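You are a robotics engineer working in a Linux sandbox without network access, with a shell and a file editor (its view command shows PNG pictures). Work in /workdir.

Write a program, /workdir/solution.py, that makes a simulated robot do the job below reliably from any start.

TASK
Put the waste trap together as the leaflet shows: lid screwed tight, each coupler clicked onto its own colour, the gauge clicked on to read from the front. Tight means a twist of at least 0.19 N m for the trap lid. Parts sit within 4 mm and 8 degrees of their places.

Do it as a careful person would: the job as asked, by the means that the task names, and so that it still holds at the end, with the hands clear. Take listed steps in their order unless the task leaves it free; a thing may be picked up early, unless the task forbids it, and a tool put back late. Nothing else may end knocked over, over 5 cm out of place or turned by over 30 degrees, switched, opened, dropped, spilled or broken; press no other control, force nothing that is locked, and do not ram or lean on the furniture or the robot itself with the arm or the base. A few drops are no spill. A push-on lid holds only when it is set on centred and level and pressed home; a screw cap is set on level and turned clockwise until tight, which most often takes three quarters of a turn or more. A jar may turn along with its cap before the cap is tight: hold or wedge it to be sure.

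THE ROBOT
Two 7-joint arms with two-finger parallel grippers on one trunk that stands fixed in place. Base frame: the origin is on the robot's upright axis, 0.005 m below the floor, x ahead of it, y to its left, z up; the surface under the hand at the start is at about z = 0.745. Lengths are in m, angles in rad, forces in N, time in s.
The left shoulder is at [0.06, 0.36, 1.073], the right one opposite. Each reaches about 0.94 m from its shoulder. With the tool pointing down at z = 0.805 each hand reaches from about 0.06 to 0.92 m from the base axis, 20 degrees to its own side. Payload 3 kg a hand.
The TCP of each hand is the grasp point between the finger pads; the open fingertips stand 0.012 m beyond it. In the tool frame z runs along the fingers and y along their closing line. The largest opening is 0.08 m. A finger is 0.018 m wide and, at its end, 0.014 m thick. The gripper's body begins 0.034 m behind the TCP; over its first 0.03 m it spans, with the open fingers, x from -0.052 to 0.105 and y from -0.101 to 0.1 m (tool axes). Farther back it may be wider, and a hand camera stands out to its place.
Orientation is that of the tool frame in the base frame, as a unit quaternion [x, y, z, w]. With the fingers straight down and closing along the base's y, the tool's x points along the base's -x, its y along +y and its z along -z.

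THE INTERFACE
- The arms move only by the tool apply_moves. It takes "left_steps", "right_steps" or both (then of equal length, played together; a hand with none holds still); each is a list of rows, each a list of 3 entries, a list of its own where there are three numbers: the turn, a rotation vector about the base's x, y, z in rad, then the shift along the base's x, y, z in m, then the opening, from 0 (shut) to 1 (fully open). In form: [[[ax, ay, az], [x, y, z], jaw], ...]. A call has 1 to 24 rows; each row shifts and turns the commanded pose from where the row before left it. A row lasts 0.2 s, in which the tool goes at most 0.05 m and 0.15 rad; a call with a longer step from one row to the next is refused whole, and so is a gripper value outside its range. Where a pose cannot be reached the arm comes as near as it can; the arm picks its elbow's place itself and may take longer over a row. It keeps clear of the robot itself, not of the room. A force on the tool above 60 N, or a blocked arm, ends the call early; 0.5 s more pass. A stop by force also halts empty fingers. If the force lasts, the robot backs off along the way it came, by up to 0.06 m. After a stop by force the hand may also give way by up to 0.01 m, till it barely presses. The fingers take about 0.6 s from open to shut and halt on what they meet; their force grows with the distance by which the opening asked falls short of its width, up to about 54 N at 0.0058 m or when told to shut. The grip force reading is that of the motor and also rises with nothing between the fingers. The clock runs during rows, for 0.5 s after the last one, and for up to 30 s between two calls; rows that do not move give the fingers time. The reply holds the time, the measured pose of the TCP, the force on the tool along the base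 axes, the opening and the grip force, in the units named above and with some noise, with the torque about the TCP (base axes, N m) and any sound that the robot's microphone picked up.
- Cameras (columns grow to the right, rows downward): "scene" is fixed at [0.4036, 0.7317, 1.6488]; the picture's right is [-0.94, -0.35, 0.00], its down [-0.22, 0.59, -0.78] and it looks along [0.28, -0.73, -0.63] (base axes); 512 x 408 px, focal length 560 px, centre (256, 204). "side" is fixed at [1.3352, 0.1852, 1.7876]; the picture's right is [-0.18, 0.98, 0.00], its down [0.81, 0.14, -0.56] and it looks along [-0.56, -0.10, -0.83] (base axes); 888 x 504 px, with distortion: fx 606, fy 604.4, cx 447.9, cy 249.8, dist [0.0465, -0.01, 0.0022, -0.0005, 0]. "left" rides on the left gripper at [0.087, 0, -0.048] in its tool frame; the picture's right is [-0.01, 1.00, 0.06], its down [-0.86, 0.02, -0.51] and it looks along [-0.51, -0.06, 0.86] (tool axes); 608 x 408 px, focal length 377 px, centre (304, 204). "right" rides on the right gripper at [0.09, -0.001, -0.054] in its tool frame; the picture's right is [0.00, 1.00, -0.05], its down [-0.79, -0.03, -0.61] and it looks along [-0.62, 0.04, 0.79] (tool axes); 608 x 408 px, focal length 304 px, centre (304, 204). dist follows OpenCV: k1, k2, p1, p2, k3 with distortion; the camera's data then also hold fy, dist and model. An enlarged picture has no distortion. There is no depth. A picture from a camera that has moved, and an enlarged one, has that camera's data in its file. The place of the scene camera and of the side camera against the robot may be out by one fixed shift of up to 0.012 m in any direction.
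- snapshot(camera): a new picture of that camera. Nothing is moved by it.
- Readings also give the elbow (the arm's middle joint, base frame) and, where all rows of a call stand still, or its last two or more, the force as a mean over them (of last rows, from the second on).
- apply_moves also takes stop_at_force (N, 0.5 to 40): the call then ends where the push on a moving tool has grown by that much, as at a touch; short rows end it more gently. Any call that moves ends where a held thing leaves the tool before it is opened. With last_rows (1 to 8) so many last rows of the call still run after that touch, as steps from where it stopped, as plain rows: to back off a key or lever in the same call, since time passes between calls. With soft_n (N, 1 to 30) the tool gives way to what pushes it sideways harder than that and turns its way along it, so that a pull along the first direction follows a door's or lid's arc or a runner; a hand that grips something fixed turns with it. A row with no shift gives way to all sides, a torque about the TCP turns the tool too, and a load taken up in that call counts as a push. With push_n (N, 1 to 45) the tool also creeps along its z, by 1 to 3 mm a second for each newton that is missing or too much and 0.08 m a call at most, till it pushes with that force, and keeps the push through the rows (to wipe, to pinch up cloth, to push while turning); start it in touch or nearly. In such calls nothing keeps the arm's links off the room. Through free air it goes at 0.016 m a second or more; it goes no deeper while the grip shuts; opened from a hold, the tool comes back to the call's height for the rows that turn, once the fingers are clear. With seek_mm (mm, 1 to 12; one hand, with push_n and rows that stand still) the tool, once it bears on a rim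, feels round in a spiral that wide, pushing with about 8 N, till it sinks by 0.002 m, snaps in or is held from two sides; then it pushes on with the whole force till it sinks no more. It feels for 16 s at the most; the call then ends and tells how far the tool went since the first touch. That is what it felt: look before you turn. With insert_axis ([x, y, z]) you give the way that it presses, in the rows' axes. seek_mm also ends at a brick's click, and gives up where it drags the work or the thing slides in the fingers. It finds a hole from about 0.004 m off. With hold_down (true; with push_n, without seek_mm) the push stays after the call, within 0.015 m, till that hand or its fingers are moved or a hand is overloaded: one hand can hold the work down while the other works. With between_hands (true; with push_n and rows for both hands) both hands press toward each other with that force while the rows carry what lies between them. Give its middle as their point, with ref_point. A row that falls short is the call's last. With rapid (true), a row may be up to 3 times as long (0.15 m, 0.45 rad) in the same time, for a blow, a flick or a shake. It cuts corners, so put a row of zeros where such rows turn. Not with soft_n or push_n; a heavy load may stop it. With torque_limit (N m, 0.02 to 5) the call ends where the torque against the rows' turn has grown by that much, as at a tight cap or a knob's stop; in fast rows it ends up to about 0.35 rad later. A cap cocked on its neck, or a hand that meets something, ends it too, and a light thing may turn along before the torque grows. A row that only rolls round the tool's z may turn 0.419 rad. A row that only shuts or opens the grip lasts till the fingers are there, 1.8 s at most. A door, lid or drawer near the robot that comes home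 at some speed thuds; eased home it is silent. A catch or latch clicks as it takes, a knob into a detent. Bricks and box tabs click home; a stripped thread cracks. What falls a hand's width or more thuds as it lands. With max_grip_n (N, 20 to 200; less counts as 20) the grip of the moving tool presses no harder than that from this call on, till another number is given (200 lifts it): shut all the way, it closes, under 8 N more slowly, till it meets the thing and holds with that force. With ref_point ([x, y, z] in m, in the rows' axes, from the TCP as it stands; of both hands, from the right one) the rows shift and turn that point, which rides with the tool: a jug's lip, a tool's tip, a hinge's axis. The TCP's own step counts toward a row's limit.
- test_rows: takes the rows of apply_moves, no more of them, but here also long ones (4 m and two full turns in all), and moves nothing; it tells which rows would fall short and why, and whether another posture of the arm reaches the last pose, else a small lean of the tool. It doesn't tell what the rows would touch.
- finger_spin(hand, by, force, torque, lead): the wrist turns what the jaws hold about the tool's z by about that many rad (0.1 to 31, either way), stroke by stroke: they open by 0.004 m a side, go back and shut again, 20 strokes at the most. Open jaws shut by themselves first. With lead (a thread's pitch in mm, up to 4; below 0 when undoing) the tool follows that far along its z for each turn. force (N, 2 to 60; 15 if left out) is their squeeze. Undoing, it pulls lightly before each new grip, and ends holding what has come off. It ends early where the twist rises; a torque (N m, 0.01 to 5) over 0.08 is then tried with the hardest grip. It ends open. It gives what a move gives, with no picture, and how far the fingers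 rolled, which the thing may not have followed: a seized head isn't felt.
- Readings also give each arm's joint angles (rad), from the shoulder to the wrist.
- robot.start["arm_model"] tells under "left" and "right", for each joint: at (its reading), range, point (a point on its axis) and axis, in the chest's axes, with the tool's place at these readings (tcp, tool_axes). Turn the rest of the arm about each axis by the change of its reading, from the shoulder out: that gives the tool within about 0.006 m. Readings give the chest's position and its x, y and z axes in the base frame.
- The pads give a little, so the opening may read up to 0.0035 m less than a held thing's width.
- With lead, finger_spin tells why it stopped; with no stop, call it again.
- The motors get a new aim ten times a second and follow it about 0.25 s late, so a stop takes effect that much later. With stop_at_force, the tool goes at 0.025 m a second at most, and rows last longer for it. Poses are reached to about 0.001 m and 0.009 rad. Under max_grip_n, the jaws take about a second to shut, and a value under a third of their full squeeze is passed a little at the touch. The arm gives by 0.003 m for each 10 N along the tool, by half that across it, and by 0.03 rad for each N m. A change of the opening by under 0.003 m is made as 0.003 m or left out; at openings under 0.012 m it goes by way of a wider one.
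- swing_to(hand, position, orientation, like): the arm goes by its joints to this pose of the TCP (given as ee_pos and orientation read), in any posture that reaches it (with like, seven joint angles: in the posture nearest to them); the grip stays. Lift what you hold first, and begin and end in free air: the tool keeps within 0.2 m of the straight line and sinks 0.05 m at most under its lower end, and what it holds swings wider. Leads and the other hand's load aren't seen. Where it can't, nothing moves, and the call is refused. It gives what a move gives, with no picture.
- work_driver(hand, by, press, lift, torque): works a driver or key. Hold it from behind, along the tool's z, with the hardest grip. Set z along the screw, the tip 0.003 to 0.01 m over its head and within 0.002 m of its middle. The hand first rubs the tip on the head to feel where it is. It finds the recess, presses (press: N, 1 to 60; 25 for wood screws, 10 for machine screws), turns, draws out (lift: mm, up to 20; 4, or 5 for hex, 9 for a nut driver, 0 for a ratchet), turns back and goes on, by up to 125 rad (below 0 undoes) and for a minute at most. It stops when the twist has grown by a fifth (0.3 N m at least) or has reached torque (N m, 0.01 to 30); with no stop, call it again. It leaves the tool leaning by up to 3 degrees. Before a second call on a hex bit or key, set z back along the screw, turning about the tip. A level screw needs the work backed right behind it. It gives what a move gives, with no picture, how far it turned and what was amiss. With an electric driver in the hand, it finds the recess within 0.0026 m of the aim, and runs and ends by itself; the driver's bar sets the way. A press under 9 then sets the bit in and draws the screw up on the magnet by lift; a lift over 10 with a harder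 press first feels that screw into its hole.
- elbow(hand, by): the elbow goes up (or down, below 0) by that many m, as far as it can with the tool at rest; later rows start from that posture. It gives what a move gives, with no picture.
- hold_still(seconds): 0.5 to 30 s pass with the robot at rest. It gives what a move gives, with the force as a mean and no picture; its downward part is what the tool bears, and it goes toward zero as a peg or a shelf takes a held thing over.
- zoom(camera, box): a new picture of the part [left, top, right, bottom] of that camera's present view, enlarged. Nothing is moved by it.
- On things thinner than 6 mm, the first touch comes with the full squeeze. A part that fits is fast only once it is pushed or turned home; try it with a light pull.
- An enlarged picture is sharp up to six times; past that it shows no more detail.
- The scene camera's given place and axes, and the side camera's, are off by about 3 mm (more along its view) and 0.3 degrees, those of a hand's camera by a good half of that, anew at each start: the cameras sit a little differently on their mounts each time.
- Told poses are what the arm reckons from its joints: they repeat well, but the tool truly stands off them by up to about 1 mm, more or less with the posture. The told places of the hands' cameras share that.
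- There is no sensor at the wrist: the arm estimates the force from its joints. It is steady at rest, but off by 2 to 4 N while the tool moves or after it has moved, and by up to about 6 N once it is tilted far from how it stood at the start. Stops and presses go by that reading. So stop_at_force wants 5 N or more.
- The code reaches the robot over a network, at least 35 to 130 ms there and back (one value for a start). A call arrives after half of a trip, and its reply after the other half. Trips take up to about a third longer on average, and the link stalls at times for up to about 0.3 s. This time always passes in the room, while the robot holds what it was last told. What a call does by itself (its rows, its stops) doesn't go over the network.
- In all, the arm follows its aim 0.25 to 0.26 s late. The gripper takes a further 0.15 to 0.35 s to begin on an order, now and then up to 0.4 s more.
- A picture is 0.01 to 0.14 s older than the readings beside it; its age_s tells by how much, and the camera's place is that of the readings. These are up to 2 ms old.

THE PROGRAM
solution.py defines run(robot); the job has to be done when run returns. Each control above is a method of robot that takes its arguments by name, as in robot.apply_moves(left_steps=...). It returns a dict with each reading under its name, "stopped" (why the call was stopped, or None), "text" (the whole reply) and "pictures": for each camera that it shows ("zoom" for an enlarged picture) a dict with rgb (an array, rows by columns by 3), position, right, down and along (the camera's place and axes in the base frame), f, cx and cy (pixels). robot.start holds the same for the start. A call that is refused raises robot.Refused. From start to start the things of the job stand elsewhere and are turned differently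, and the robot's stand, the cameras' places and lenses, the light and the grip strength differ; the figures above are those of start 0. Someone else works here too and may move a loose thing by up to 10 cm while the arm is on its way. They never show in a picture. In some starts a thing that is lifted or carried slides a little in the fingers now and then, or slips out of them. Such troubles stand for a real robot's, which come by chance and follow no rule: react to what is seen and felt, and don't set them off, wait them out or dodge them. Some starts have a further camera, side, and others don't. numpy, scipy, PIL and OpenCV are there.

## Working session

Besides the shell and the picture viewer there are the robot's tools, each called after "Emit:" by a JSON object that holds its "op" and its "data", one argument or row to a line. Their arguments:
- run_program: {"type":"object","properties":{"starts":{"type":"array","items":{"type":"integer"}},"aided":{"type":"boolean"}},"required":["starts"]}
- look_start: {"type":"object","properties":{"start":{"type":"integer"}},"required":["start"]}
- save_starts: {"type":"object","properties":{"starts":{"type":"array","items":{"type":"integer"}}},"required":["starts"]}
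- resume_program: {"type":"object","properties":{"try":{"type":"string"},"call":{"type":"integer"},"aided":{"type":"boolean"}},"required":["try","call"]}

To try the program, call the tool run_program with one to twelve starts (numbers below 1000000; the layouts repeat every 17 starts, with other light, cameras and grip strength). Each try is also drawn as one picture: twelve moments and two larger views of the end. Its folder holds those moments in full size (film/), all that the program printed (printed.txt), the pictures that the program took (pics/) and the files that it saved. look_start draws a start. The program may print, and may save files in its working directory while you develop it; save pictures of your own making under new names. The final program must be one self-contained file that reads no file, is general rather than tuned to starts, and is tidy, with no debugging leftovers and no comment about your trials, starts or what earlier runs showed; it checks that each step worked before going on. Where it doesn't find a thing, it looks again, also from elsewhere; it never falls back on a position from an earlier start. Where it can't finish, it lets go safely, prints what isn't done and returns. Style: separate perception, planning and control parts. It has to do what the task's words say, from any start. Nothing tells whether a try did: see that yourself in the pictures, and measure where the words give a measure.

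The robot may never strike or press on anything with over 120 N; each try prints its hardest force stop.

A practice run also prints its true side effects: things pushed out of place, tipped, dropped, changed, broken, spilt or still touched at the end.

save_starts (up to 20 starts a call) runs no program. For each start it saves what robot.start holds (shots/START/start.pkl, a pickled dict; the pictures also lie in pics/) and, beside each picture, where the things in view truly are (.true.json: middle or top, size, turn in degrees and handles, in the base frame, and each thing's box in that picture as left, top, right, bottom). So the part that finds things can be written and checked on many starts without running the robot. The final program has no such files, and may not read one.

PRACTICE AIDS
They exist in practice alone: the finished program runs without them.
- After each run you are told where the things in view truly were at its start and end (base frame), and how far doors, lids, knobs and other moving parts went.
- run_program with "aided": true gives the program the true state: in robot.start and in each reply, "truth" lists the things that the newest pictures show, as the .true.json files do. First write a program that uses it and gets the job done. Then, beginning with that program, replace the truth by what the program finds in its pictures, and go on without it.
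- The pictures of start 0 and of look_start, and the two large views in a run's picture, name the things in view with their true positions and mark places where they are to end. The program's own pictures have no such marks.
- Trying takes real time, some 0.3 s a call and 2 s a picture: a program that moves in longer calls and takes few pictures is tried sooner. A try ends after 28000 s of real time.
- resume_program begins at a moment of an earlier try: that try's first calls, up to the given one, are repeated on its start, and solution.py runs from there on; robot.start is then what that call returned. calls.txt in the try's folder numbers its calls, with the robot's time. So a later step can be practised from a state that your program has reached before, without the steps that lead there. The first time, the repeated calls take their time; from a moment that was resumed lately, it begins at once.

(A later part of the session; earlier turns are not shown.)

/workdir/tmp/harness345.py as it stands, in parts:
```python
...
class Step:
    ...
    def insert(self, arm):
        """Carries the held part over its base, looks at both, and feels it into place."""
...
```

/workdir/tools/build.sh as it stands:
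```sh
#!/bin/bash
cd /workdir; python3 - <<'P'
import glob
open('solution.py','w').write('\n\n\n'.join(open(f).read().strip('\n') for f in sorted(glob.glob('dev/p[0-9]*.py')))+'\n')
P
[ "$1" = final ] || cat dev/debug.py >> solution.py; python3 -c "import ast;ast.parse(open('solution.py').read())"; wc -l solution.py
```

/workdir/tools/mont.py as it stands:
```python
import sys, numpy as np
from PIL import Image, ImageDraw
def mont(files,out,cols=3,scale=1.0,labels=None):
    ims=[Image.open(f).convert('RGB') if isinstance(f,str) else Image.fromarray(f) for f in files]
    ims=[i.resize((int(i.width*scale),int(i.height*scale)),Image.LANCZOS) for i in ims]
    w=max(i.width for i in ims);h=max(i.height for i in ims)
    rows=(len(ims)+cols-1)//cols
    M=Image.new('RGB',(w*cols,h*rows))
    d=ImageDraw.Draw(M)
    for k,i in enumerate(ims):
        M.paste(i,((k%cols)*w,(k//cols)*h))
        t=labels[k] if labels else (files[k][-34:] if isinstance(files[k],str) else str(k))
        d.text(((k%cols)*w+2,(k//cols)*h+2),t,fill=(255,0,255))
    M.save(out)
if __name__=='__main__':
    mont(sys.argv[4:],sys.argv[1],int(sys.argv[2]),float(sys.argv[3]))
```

View /workdir/runs/051_start345/film.png

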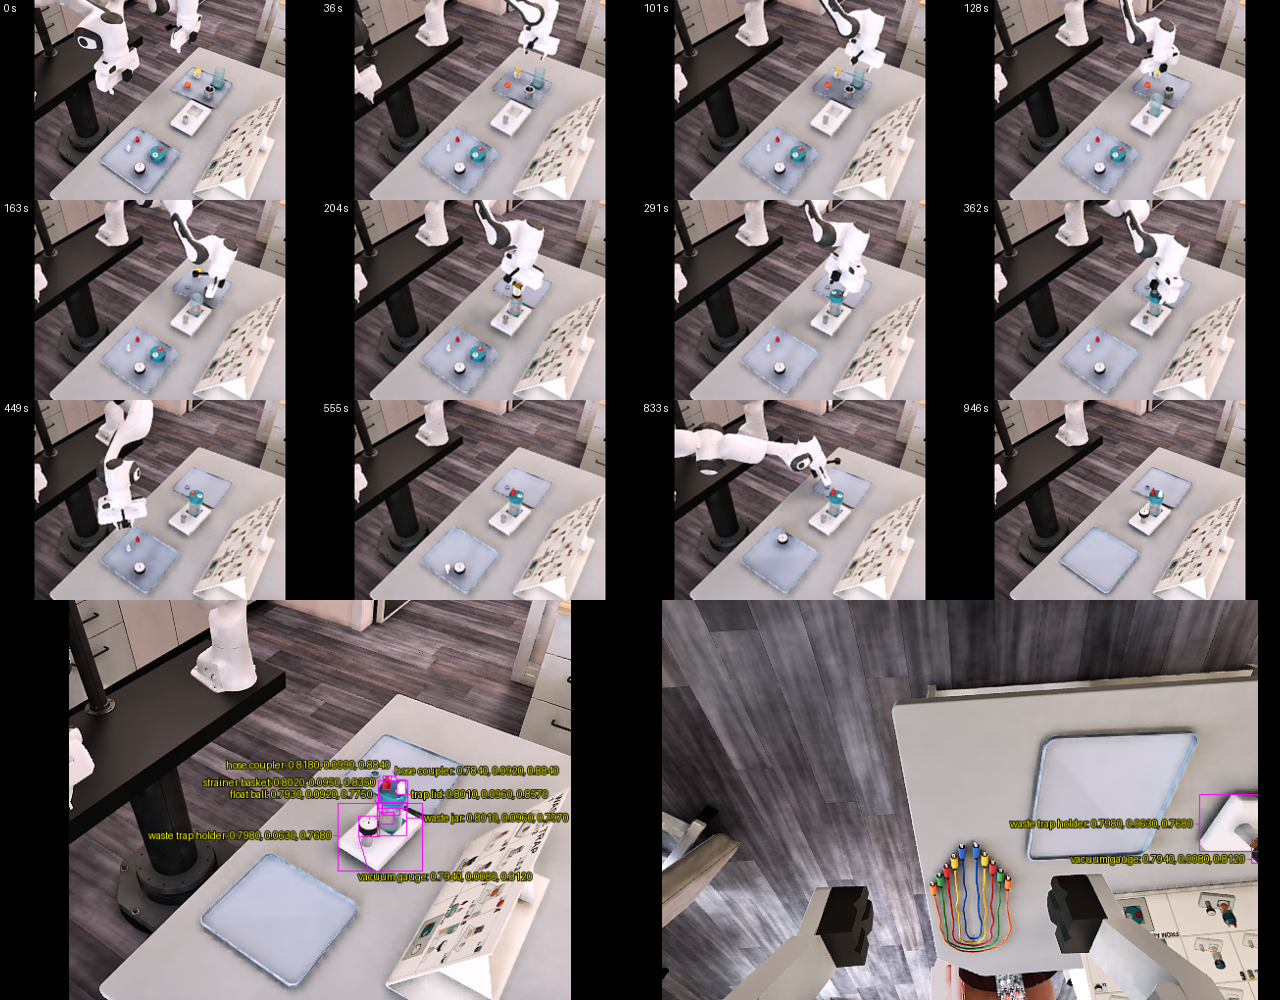

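```bash
cd /workdir; tools/build.sh final; cp solution.py tmp/final_052.py; cp -r dev tmp/dev_052; tail -32 solution.py; grep -nE "debug|open\(|pickle|truth" solution.py
```

```text
2220 solution.py
            arm, length = self.grip_for_stroke()
            self.twist, turned = self.stroke(arm, length), turned + length
            self.let_go(arm)
        print(f"The lid is tight with {self.twist:.2f} N m.")


# ======================================================================================
# The job: all steps in the leaflet's order
# ======================================================================================

STEPS = {"": Step, "screw": ScrewStep, "click": ClickStep}


def finish(scene):
    """Takes the hands clear of the work, and tells how far the job got."""
    for arm in scene.arms.values():
        with suppress(Trouble):
            scene.park(arm)
    undone = ", ".join(part.name for part in LEAFLET if part not in scene.mounted)
    print(f"Not done: {undone}." if undone else "The waste trap is together.")


def run(robot):
    scene = Scene(Link(robot))
    try:
        scene.survey()
        for part in LEAFLET:
            STEPS[part.fastening](scene, part).do()
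    except Trouble as trouble:
        print(f"Stopped: {trouble}")
    finally:
        finish(scene)
```

Emit:
{"op": "run_program", "data": {
  "starts": [348,349,350,351,352,353,354,355,356,357,358,359]
}}

```text
start 348: the program ran to its end; ended at 586 s after 351 calls; force stops 0; side effects: none; picture: runs/052_start348/film.png
truly, at the start (base frame, m): waste trap holder middle [0.8, 0.153, 0.777], turned -82.0 degrees; waste jar middle [0.743, 0.48, 0.796], turned -77.0 degrees; float ball middle [0.637, 0.358, 0.768], turned -80.0 degrees; strainer basket middle [0.761, 0.38, 0.772], turned -80.0 degrees; pleated filter middle [0.62, 0.459, 0.77], turned -80.0 degrees; trap lid middle [0.823, -0.059, 0.766], turned -79.0 degrees; hose coupler middle [0.703, -0.074, 0.763], turned -79.0 degrees; hose coupler middle [0.713, -0.128, 0.763], turned -79.0 degrees; vacuum gauge middle [0.827, -0.158, 0.763], turned -79.0 degrees; fittings tray middle [0.775, -0.116, 0.75], turned -79.0 degrees; blue plug middle [0.902, -0.315, 0.751], turned 93.0 degrees; yellow plug middle [0.924, -0.295, 0.751], turned 95.0 degrees; red plug middle [0.946, -0.275, 0.751], turned -67.0 degrees; blue plug middle [0.907, -0.341, 0.751], turned 93.0 degrees; jar tray middle [0.69, 0.419, 0.75], turned -80.0 degrees; green plug middle [0.968, -0.255, 0.751], turned -76.0 degrees
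truly, at the end (base frame, m): waste trap holder middle [0.799, 0.153, 0.777], turned -86.0 degrees; waste jar middle [0.796, 0.181, 0.803], turned -86.0 degrees; float ball middle [0.791, 0.177, 0.783], turned -67.0 degrees; strainer basket middle [0.796, 0.181, 0.836], turned -34.0 degrees; pleated filter middle [0.796, 0.18, 0.838], turned -58.0 degrees; trap lid middle [0.796, 0.181, 0.856], turned 59.0 degrees; hose coupler middle [0.788, 0.168, 0.879], turned -91.0 degrees; hose coupler middle [0.804, 0.194, 0.879], turned -61.0 degrees; vacuum gauge middle [0.802, 0.104, 0.816], turned -86.0 degrees; jar tray middle [0.69, 0.419, 0.75], turned -80.0 degrees
The lid is tight with 0.74 N m.
The waste trap is together.

start 349: the program ran to its end; ended at 646 s after 385 calls; force stops 0; side effects: none; picture: runs/052_start349/film.png
truly, at the start (base frame, m): waste trap holder middle [0.731, 0.3, 0.767], turned -71.0 degrees; waste jar middle [0.69, 0.579, 0.785], turned -73.0 degrees; float ball middle [0.597, 0.442, 0.757], turned -76.0 degrees; strainer basket middle [0.717, 0.473, 0.762], turned -76.0 degrees; pleated filter middle [0.57, 0.549, 0.76], turned -76.0 degrees; trap lid middle [0.813, 0.038, 0.755], turned -77.0 degrees; hose coupler middle [0.694, 0.021, 0.753], turned -77.0 degrees; hose coupler middle [0.708, -0.037, 0.753], turned -77.0 degrees; vacuum gauge middle [0.823, -0.067, 0.753], turned -77.0 degrees; jar tray middle [0.643, 0.511, 0.741], turned -76.0 degrees; fittings tray middle [0.768, -0.023, 0.741], turned -77.0 degrees
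truly, at the end (base frame, m): waste trap holder middle [0.73, 0.299, 0.767], turned -71.0 degrees; waste jar middle [0.722, 0.326, 0.792], turned -73.0 degrees; float ball middle [0.719, 0.319, 0.773], turned -63.0 degrees; strainer basket middle [0.722, 0.326, 0.825], turned -90.0 degrees; pleated filter middle [0.722, 0.327, 0.826], turned -93.0 degrees; trap lid middle [0.722, 0.326, 0.845], turned 178.0 degrees; hose coupler middle [0.737, 0.325, 0.868], turned -69.0 degrees; hose coupler middle [0.707, 0.326, 0.868], turned -20.0 degrees; vacuum gauge middle [0.746, 0.254, 0.805], turned -71.0 degrees; jar tray middle [0.643, 0.511, 0.741], turned -76.0 degrees
The lid is tight with 0.79 N m.
The waste trap is together.

start 350: the program ran to its end; ended at 657 s after 381 calls; force stops 0; side effects: none; picture: runs/052_start350/film.png
truly, at the start (base frame, m): waste trap holder middle [0.741, 0.271, 0.782], turned -41.0 degrees; waste jar middle [0.686, 0.614, 0.803], turned -73.0 degrees; float ball middle [0.593, 0.482, 0.771], turned -76.0 degrees; strainer basket middle [0.711, 0.511, 0.776], turned -76.0 degrees; pleated filter middle [0.568, 0.585, 0.774], turned -76.0 degrees; trap lid middle [0.811, 0.083, 0.769], turned -76.0 degrees; hose coupler middle [0.695, 0.065, 0.766], turned -76.0 degrees; hose coupler middle [0.708, 0.009, 0.766], turned -76.0 degrees; vacuum gauge middle [0.821, -0.018, 0.766], turned -76.0 degrees; fittings tray middle [0.768, 0.023, 0.752], turned -76.0 degrees; jar tray middle [0.639, 0.548, 0.752], turned -76.0 degrees; blue plug middle [0.899, -0.171, 0.753], turned 98.0 degrees; yellow plug middle [0.92, -0.149, 0.753], turned 100.0 degrees; red plug middle [0.94, -0.128, 0.753], turned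 -64.0 degrees; blue plug middle [0.905, -0.196, 0.753], turned 97.0 degrees; green plug middle [0.961, -0.107, 0.753], turned -74.0 degrees
truly, at the end (base frame, m): waste trap holder middle [0.741, 0.271, 0.782], turned -42.0 degrees; waste jar middle [0.717, 0.292, 0.811], turned -43.0 degrees; float ball middle [0.717, 0.29, 0.79], turned -69.0 degrees; strainer basket middle [0.717, 0.292, 0.848], turned -75.0 degrees; pleated filter middle [0.717, 0.292, 0.85], turned -90.0 degrees; trap lid middle [0.717, 0.292, 0.87], turned 124.0 degrees; hose coupler middle [0.726, 0.278, 0.896], turned -63.0 degrees; hose coupler middle [0.708, 0.306, 0.896], turned -63.0 degrees; vacuum gauge middle [0.781, 0.234, 0.826], turned -42.0 degrees; jar tray middle [0.639, 0.548, 0.752], turned -76.0 degrees
The lid is tight with 1.06 N m.
The waste trap is together.

start 351: the program ran to its end; ended at 688 s after 398 calls; force stops 0; side effects: none; picture: runs/052_start351/film.png
truly, at the start (base frame, m): waste trap holder middle [0.805, -0.005, 0.776], turned -111.0 degrees; waste jar middle [0.817, 0.28, 0.796], turned -84.0 degrees; float ball middle [0.699, 0.173, 0.765], turned -87.0 degrees; strainer basket middle [0.822, 0.179, 0.77], turned -87.0 degrees; pleated filter middle [0.695, 0.274, 0.768], turned -87.0 degrees; trap lid middle [0.838, -0.264, 0.763], turned -87.0 degrees; hose coupler middle [0.72, -0.26, 0.761], turned -87.0 degrees; hose coupler middle [0.723, -0.316, 0.761], turned -87.0 degrees; vacuum gauge middle [0.829, -0.362, 0.761], turned -87.0 degrees; jar tray middle [0.758, 0.227, 0.747], turned -87.0 degrees; fittings tray middle [0.784, -0.313, 0.747], turned -87.0 degrees
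truly, at the end (base frame, m): waste trap holder middle [0.803, -0.004, 0.776], turned -113.0 degrees; waste jar middle [0.814, 0.023, 0.804], turned -114.0 degrees; float ball middle [0.817, 0.021, 0.783], turned 101.0 degrees; strainer basket middle [0.813, 0.023, 0.84], turned -141.0 degrees; pleated filter middle [0.813, 0.022, 0.841], turned 86.0 degrees; trap lid middle [0.814, 0.023, 0.861], turned -1.0 degrees; hose coupler middle [0.797, 0.023, 0.886], turned 76.0 degrees; hose coupler middle [0.83, 0.023, 0.886], turned 111.0 degrees; vacuum gauge middle [0.782, -0.053, 0.818], turned -113.0 degrees
filter: the filter is not where it was expected
The lid is tight with 0.61 N m.
The waste trap is together.

start 352: the program ran to its end; ended at 765 s after 431 calls; force stops 0; side effects: none; picture: runs/052_start352/film.png
truly, at the start (base frame, m): waste trap holder middle [0.831, -0.145, 0.779], turned -76.0 degrees; waste jar middle [0.912, 0.148, 0.798], turned -99.0 degrees; float ball middle [0.769, 0.074, 0.768], turned -102.0 degrees; strainer basket middle [0.89, 0.048, 0.773], turned -102.0 degrees; pleated filter middle [0.791, 0.174, 0.771], turned -102.0 degrees; trap lid middle [0.797, -0.364, 0.766], turned -103.0 degrees; hose coupler middle [0.684, -0.328, 0.764], turned -103.0 degrees; hose coupler middle [0.671, -0.382, 0.764], turned -103.0 degrees; vacuum gauge middle [0.761, -0.456, 0.764], turned -103.0 degrees; fittings tray middle [0.731, -0.396, 0.751], turned -103.0 degrees; jar tray middle [0.84, 0.111, 0.751], turned -102.0 degrees
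truly, at the end (base frame, m): waste trap holder middle [0.831, -0.145, 0.779], turned -76.0 degrees; waste jar middle [0.823, -0.117, 0.806], turned -78.0 degrees; float ball middle [0.824, -0.122, 0.785], turned -104.0 degrees; strainer basket middle [0.823, -0.117, 0.84], turned -120.0 degrees; pleated filter middle [0.822, -0.116, 0.842], turned 150.0 degrees; trap lid middle [0.823, -0.117, 0.861], turned 73.0 degrees; hose coupler middle [0.819, -0.132, 0.885], turned 168.0 degrees; hose coupler middle [0.828, -0.101, 0.885], turned 99.0 degrees; vacuum gauge middle [0.843, -0.195, 0.819], turned -76.0 degrees; fittings tray middle [0.731, -0.397, 0.751], turned -103.0 degrees
lid: the lid is not where it was expected
The lid is tight with 0.38 N m.
The waste trap is together.

start 353: the program ran to its end; ended at 626 s after 360 calls; force stops 0; side effects: none; picture: runs/052_start353/film.png
truly, at the start (base frame, m): waste trap holder middle [0.821, -0.006, 0.779], turned -80.0 degrees; waste jar middle [0.813, 0.342, 0.8], turned -86.0 degrees; float ball middle [0.69, 0.235, 0.767], turned -89.0 degrees; strainer basket middle [0.816, 0.238, 0.773], turned -89.0 degrees; pleated filter middle [0.688, 0.339, 0.77], turned -89.0 degrees; trap lid middle [0.829, -0.201, 0.766], turned -92.0 degrees; hose coupler middle [0.709, -0.186, 0.763], turned -92.0 degrees; hose coupler middle [0.706, -0.243, 0.763], turned -92.0 degrees; vacuum gauge middle [0.81, -0.299, 0.763], turned -92.0 degrees; jar tray middle [0.752, 0.288, 0.748], turned -89.0 degrees; fittings tray middle [0.769, -0.246, 0.748], turned -92.0 degrees
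truly, at the end (base frame, m): waste trap holder middle [0.821, -0.006, 0.779], turned -80.0 degrees; waste jar middle [0.815, 0.025, 0.809], turned -80.0 degrees; float ball middle [0.81, 0.019, 0.786], turned 114.0 degrees; strainer basket middle [0.814, 0.024, 0.846], turned 41.0 degrees; pleated filter middle [0.815, 0.024, 0.848], turned 123.0 degrees; trap lid middle [0.815, 0.025, 0.869], turned 66.0 degrees; hose coupler middle [0.808, 0.01, 0.895], turned 83.0 degrees; hose coupler middle [0.821, 0.041, 0.895], turned 99.0 degrees; vacuum gauge middle [0.831, -0.06, 0.823], turned -80.0 degrees
The lid is tight with 0.50 N m.
The waste trap is together.

start 354: the program ran to its end; ended at 662 s after 390 calls; force stops 0; side effects: none; picture: runs/052_start354/film.png
truly, at the start (base frame, m): waste trap holder middle [0.833, -0.187, 0.782], turned -78.0 degrees; waste jar middle [0.896, 0.117, 0.8], turned -98.0 degrees; float ball middle [0.751, 0.037, 0.771], turned -101.0 degrees; strainer basket middle [0.875, 0.013, 0.776], turned -101.0 degrees; pleated filter middle [0.771, 0.141, 0.774], turned -101.0 degrees; trap lid middle [0.798, -0.384, 0.769], turned -98.0 degrees; hose coupler middle [0.679, -0.356, 0.767], turned -98.0 degrees; hose coupler middle [0.671, -0.414, 0.767], turned -98.0 degrees; vacuum gauge middle [0.769, -0.482, 0.767], turned -98.0 degrees
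truly, at the end (base frame, m): waste trap holder middle [0.829, -0.188, 0.782], turned -82.0 degrees; waste jar middle [0.825, -0.16, 0.808], turned -83.0 degrees; float ball middle [0.829, -0.154, 0.788], turned -113.0 degrees; strainer basket middle [0.824, -0.16, 0.842], turned -125.0 degrees; pleated filter middle [0.824, -0.16, 0.844], turned -125.0 degrees; trap lid middle [0.825, -0.16, 0.863], turned -65.0 degrees; hose coupler middle [0.818, -0.146, 0.887], turned 176.0 degrees; hose coupler middle [0.831, -0.174, 0.887], turned 176.0 degrees; vacuum gauge middle [0.836, -0.238, 0.821], turned -83.0 degrees; fittings tray middle [0.733, -0.423, 0.754], turned -98.0 degrees
The lid is tight with 0.48 N m.
The waste trap is together.

start 355: the program ran to its end; ended at 569 s after 336 calls; force stops 0; side effects: none; picture: runs/052_start355/film.png
truly, at the start (base frame, m): waste trap holder middle [0.748, 0.267, 0.772], turned -43.0 degrees; waste jar middle [0.704, 0.597, 0.791], turned -75.0 degrees; float ball middle [0.599, 0.47, 0.761], turned -78.0 degrees; strainer basket middle [0.725, 0.496, 0.766], turned -78.0 degrees; pleated filter middle [0.578, 0.571, 0.764], turned -78.0 degrees; trap lid middle [0.811, 0.057, 0.759], turned -78.0 degrees; hose coupler middle [0.688, 0.041, 0.757], turned -78.0 degrees; hose coupler middle [0.699, -0.014, 0.757], turned -78.0 degrees; vacuum gauge middle [0.816, -0.042, 0.757], turned -78.0 degrees; fittings tray middle [0.762, -0.001, 0.743], turned -78.0 degrees; jar tray middle [0.652, 0.534, 0.743], turned -78.0 degrees
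truly, at the end (base frame, m): waste trap holder middle [0.748, 0.267, 0.772], turned -43.0 degrees; waste jar middle [0.727, 0.287, 0.799], turned -45.0 degrees; float ball middle [0.729, 0.286, 0.779], turned -91.0 degrees; strainer basket middle [0.726, 0.286, 0.834], turned -92.0 degrees; pleated filter middle [0.727, 0.285, 0.835], turned -92.0 degrees; trap lid middle [0.727, 0.287, 0.855], turned 18.0 degrees; hose coupler middle [0.711, 0.282, 0.879], turned -70.0 degrees; hose coupler middle [0.742, 0.292, 0.879], turned -40.0 degrees; vacuum gauge middle [0.785, 0.231, 0.812], turned -44.0 degrees; jar tray middle [0.652, 0.534, 0.743], turned -78.0 degrees
The lid is tight with 0.60 N m.
The waste trap is together.

start 356: the program ran to its end; ended at 887 s after 523 calls; force stops 0; side effects: none; picture: runs/052_start356/film.png
truly, at the start (base frame, m): waste trap holder middle [0.817, 0.142, 0.767], turned -65.0 degrees; waste jar middle [0.746, 0.464, 0.786], turned -74.0 degrees; float ball middle [0.653, 0.334, 0.757], turned -77.0 degrees; strainer basket middle [0.77, 0.361, 0.762], turned -77.0 degrees; pleated filter middle [0.628, 0.437, 0.759], turned -77.0 degrees; trap lid middle [0.877, -0.058, 0.755], turned -85.0 degrees; hose coupler middle [0.76, -0.058, 0.752], turned -85.0 degrees; hose coupler middle [0.765, -0.116, 0.752], turned -85.0 degrees; vacuum gauge middle [0.872, -0.16, 0.752], turned -85.0 degrees; jar tray middle [0.699, 0.399, 0.739], turned -77.0 degrees
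truly, at the end (base frame, m): waste trap holder middle [0.817, 0.142, 0.767], turned -66.0 degrees; waste jar middle [0.804, 0.169, 0.794], turned -66.0 degrees; float ball middle [0.799, 0.164, 0.774], turned -68.0 degrees; strainer basket middle [0.804, 0.168, 0.828], turned -18.0 degrees; pleated filter middle [0.805, 0.168, 0.83], turned -38.0 degrees; trap lid middle [0.804, 0.169, 0.849], turned 10.0 degrees; hose coupler middle [0.788, 0.166, 0.873], turned -95.0 degrees; hose coupler middle [0.819, 0.172, 0.873], turned -78.0 degrees; vacuum gauge middle [0.838, 0.096, 0.807], turned -65.0 degrees; jar tray middle [0.699, 0.399, 0.739], turned -77.0 degrees
The lid is tight with 0.58 N m.
white coupler: it has not clicked
white coupler: the fingers met something
The waste trap is together.

start 357: the program ran to its end; ended at 816 s after 466 calls; force stops 0; side effects: none; picture: runs/052_start357/film.png
truly, at the start (base frame, m): waste trap holder middle [0.792, -0.277, 0.779], turned -84.0 degrees; waste jar middle [0.906, 0.068, 0.798], turned -102.0 degrees; float ball middle [0.761, -0.005, 0.769], turned -105.0 degrees; strainer basket middle [0.878, -0.037, 0.774], turned -105.0 degrees; pleated filter middle [0.789, 0.1, 0.771], turned -105.0 degrees; trap lid middle [0.766, -0.467, 0.767], turned -105.0 degrees; hose coupler middle [0.656, -0.428, 0.764], turned -105.0 degrees; hose coupler middle [0.641, -0.485, 0.764], turned -105.0 degrees; vacuum gauge middle [0.727, -0.564, 0.764], turned -105.0 degrees; jar tray middle [0.834, 0.031, 0.751], turned -105.0 degrees; fittings tray middle [0.7, -0.501, 0.751], turned -105.0 degrees
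truly, at the end (base frame, m): waste trap holder middle [0.792, -0.277, 0.779], turned -84.0 degrees; waste jar middle [0.789, -0.248, 0.806], turned -84.0 degrees; float ball middle [0.791, -0.254, 0.786], turned -153.0 degrees; strainer basket middle [0.79, -0.249, 0.84], turned -131.0 degrees; pleated filter middle [0.79, -0.249, 0.842], turned -113.0 degrees; trap lid middle [0.789, -0.248, 0.861], turned -152.0 degrees; hose coupler middle [0.803, -0.241, 0.885], turned -37.0 degrees; hose coupler middle [0.775, -0.256, 0.885], turned -89.0 degrees; vacuum gauge middle [0.797, -0.327, 0.819], turned -84.0 degrees; fittings tray middle [0.7, -0.501, 0.751], turned -105.0 degrees
jar: it slipped out of the fingers
The lid is tight with 0.92 N m.
The waste trap is together.

start 358: the program ran to its end; ended at 661 s after 380 calls; force stops 0; side effects: none; picture: runs/052_start358/film.png
truly, at the start (base frame, m): waste trap holder middle [0.815, -0.242, 0.765], turned -106.0 degrees; waste jar middle [0.9, 0.086, 0.784], turned -101.0 degrees; float ball middle [0.756, 0.009, 0.755], turned -104.0 degrees; strainer basket middle [0.873, -0.02, 0.76], turned -104.0 degrees; pleated filter middle [0.782, 0.115, 0.757], turned -104.0 degrees; trap lid middle [0.773, -0.417, 0.753], turned -104.0 degrees; hose coupler middle [0.662, -0.38, 0.751], turned -104.0 degrees; hose coupler middle [0.648, -0.438, 0.751], turned -104.0 degrees; vacuum gauge middle [0.735, -0.515, 0.751], turned -104.0 degrees; fittings tray middle [0.707, -0.452, 0.737], turned -104.0 degrees
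truly, at the end (base frame, m): waste trap holder middle [0.815, -0.242, 0.765], turned -106.0 degrees; waste jar middle [0.823, -0.214, 0.792], turned -107.0 degrees; float ball middle [0.828, -0.21, 0.772], turned -130.0 degrees; strainer basket middle [0.823, -0.215, 0.826], turned -122.0 degrees; pleated filter middle [0.823, -0.215, 0.828], turned -117.0 degrees; trap lid middle [0.823, -0.214, 0.847], turned 53.0 degrees; hose coupler middle [0.814, -0.226, 0.871], turned -172.0 degrees; hose coupler middle [0.833, -0.201, 0.871], turned 180.0 degrees; vacuum gauge middle [0.802, -0.29, 0.805], turned -106.0 degrees; fittings tray middle [0.707, -0.452, 0.737], turned -104.0 degrees
The lid is tight with 0.77 N m.
The waste trap is together.

start 359: the program ran to its end; ended at 590 s after 357 calls; force stops 0; side effects: none; picture: runs/052_start359/film.png
truly, at the start (base frame, m): waste trap holder middle [0.777, 0.228, 0.768], turned -87.0 degrees; waste jar middle [0.768, 0.51, 0.787], turned -79.0 degrees; float ball middle [0.655, 0.388, 0.758], turned -82.0 degrees; strainer basket middle [0.783, 0.406, 0.763], turned -82.0 degrees; pleated filter middle [0.64, 0.492, 0.76], turned -82.0 degrees; trap lid middle [0.84, -0.018, 0.756], turned -82.0 degrees; hose coupler middle [0.716, -0.025, 0.754], turned -82.0 degrees; hose coupler middle [0.723, -0.081, 0.754], turned -82.0 degrees; vacuum gauge middle [0.839, -0.119, 0.754], turned -82.0 degrees; jar tray middle [0.712, 0.449, 0.741], turned -82.0 degrees; fittings tray middle [0.787, -0.073, 0.741], turned -82.0 degrees
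truly, at the end (base frame, m): waste trap holder middle [0.776, 0.228, 0.768], turned -90.0 degrees; waste jar middle [0.775, 0.257, 0.794], turned -90.0 degrees; float ball middle [0.768, 0.257, 0.774], turned -73.0 degrees; strainer basket middle [0.774, 0.257, 0.828], turned -91.0 degrees; pleated filter middle [0.774, 0.258, 0.829], turned -103.0 degrees; trap lid middle [0.775, 0.257, 0.848], turned -1.0 degrees; hose coupler middle [0.76, 0.258, 0.872], turned -34.0 degrees; hose coupler middle [0.79, 0.257, 0.872], turned -65.0 degrees; vacuum gauge middle [0.776, 0.178, 0.807], turned -90.0 degrees; jar tray middle [0.712, 0.449, 0.741], turned -82.0 degrees
The lid is tight with 0.49 N m.
The waste trap is together.
```

```bash
cd /workdir; cat > tmp/v.py <<'E'
import sys,glob,cv2,numpy as np; sys.path.insert(0,'tools')
from mont import mont
ims=[];L=[]
for s in range(348,360):
    fs=sorted(glob.glob(f'runs/052_start{s}/pics/*_zoom.png'),key=lambda f:int(f.split('/')[-1].split('_')[0]))
    hits=[]
    for f in fs[-45:]:
        h=cv2.cvtColor(cv2.imread(f),cv2.COLOR_BGR2HSV); teal=((h[...,0]>82)&(h[...,0]<102)&(h[...,1]>110)).mean(); red=(((h[...,0]<8)|(h[...,0]>170))&(h[...,1]>120)).mean()
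        if teal>0.02 and red>0.004: hits.append((f,teal))
    wide=[f for f,t in hits]
    ims+= [wide[-6] if s!=356 else wide[-16],fs[-1]]; L+=[str(s)]*2
mont(ims,'tmp/m.png',6,0.45,L)
E
python3 tmp/v.py
```

```text
(no output)
```

View /workdir/tmp/m.png

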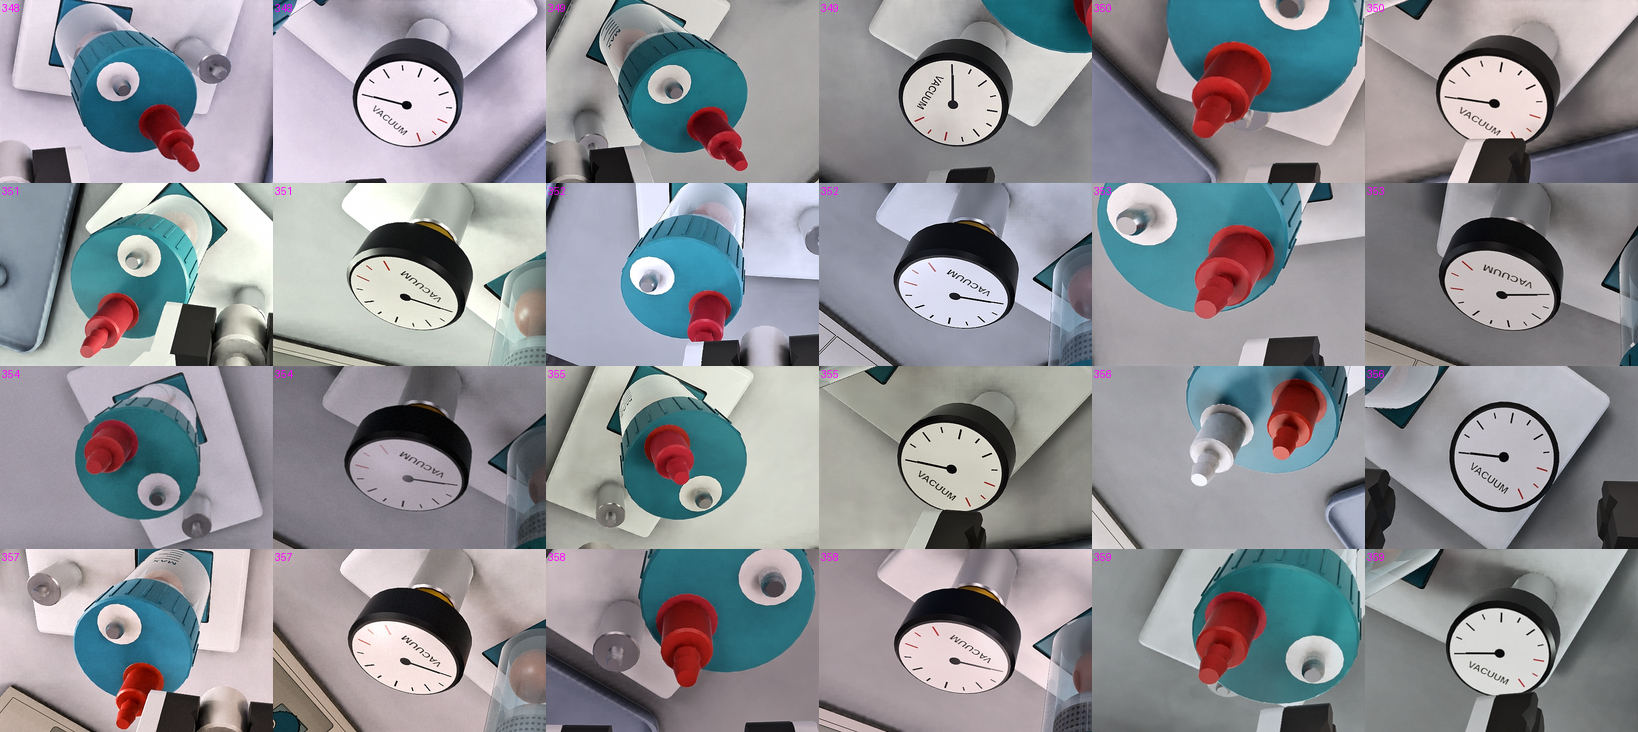

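```bash
cd /workdir; cmp solution.py runs/052_start359/solution.py && echo "identical to the tested file"; wc -l solution.py; grep -nE "debug|[^_.a-z]open\(|pickle|truth|imwrite" solution.py; grep -n "^import\|^from" solution.py
```

```text
identical to the tested file
2220 solution.py
9:import itertools
10:import re
11:from contextlib import contextmanager, suppress
12:from dataclasses import dataclass, field, replace
13:from functools import cached_property, partial
15:import cv2
16:import numpy as np
17:from scipy.spatial import cKDTree
18:from scipy.spatial.transform import Rotation
```

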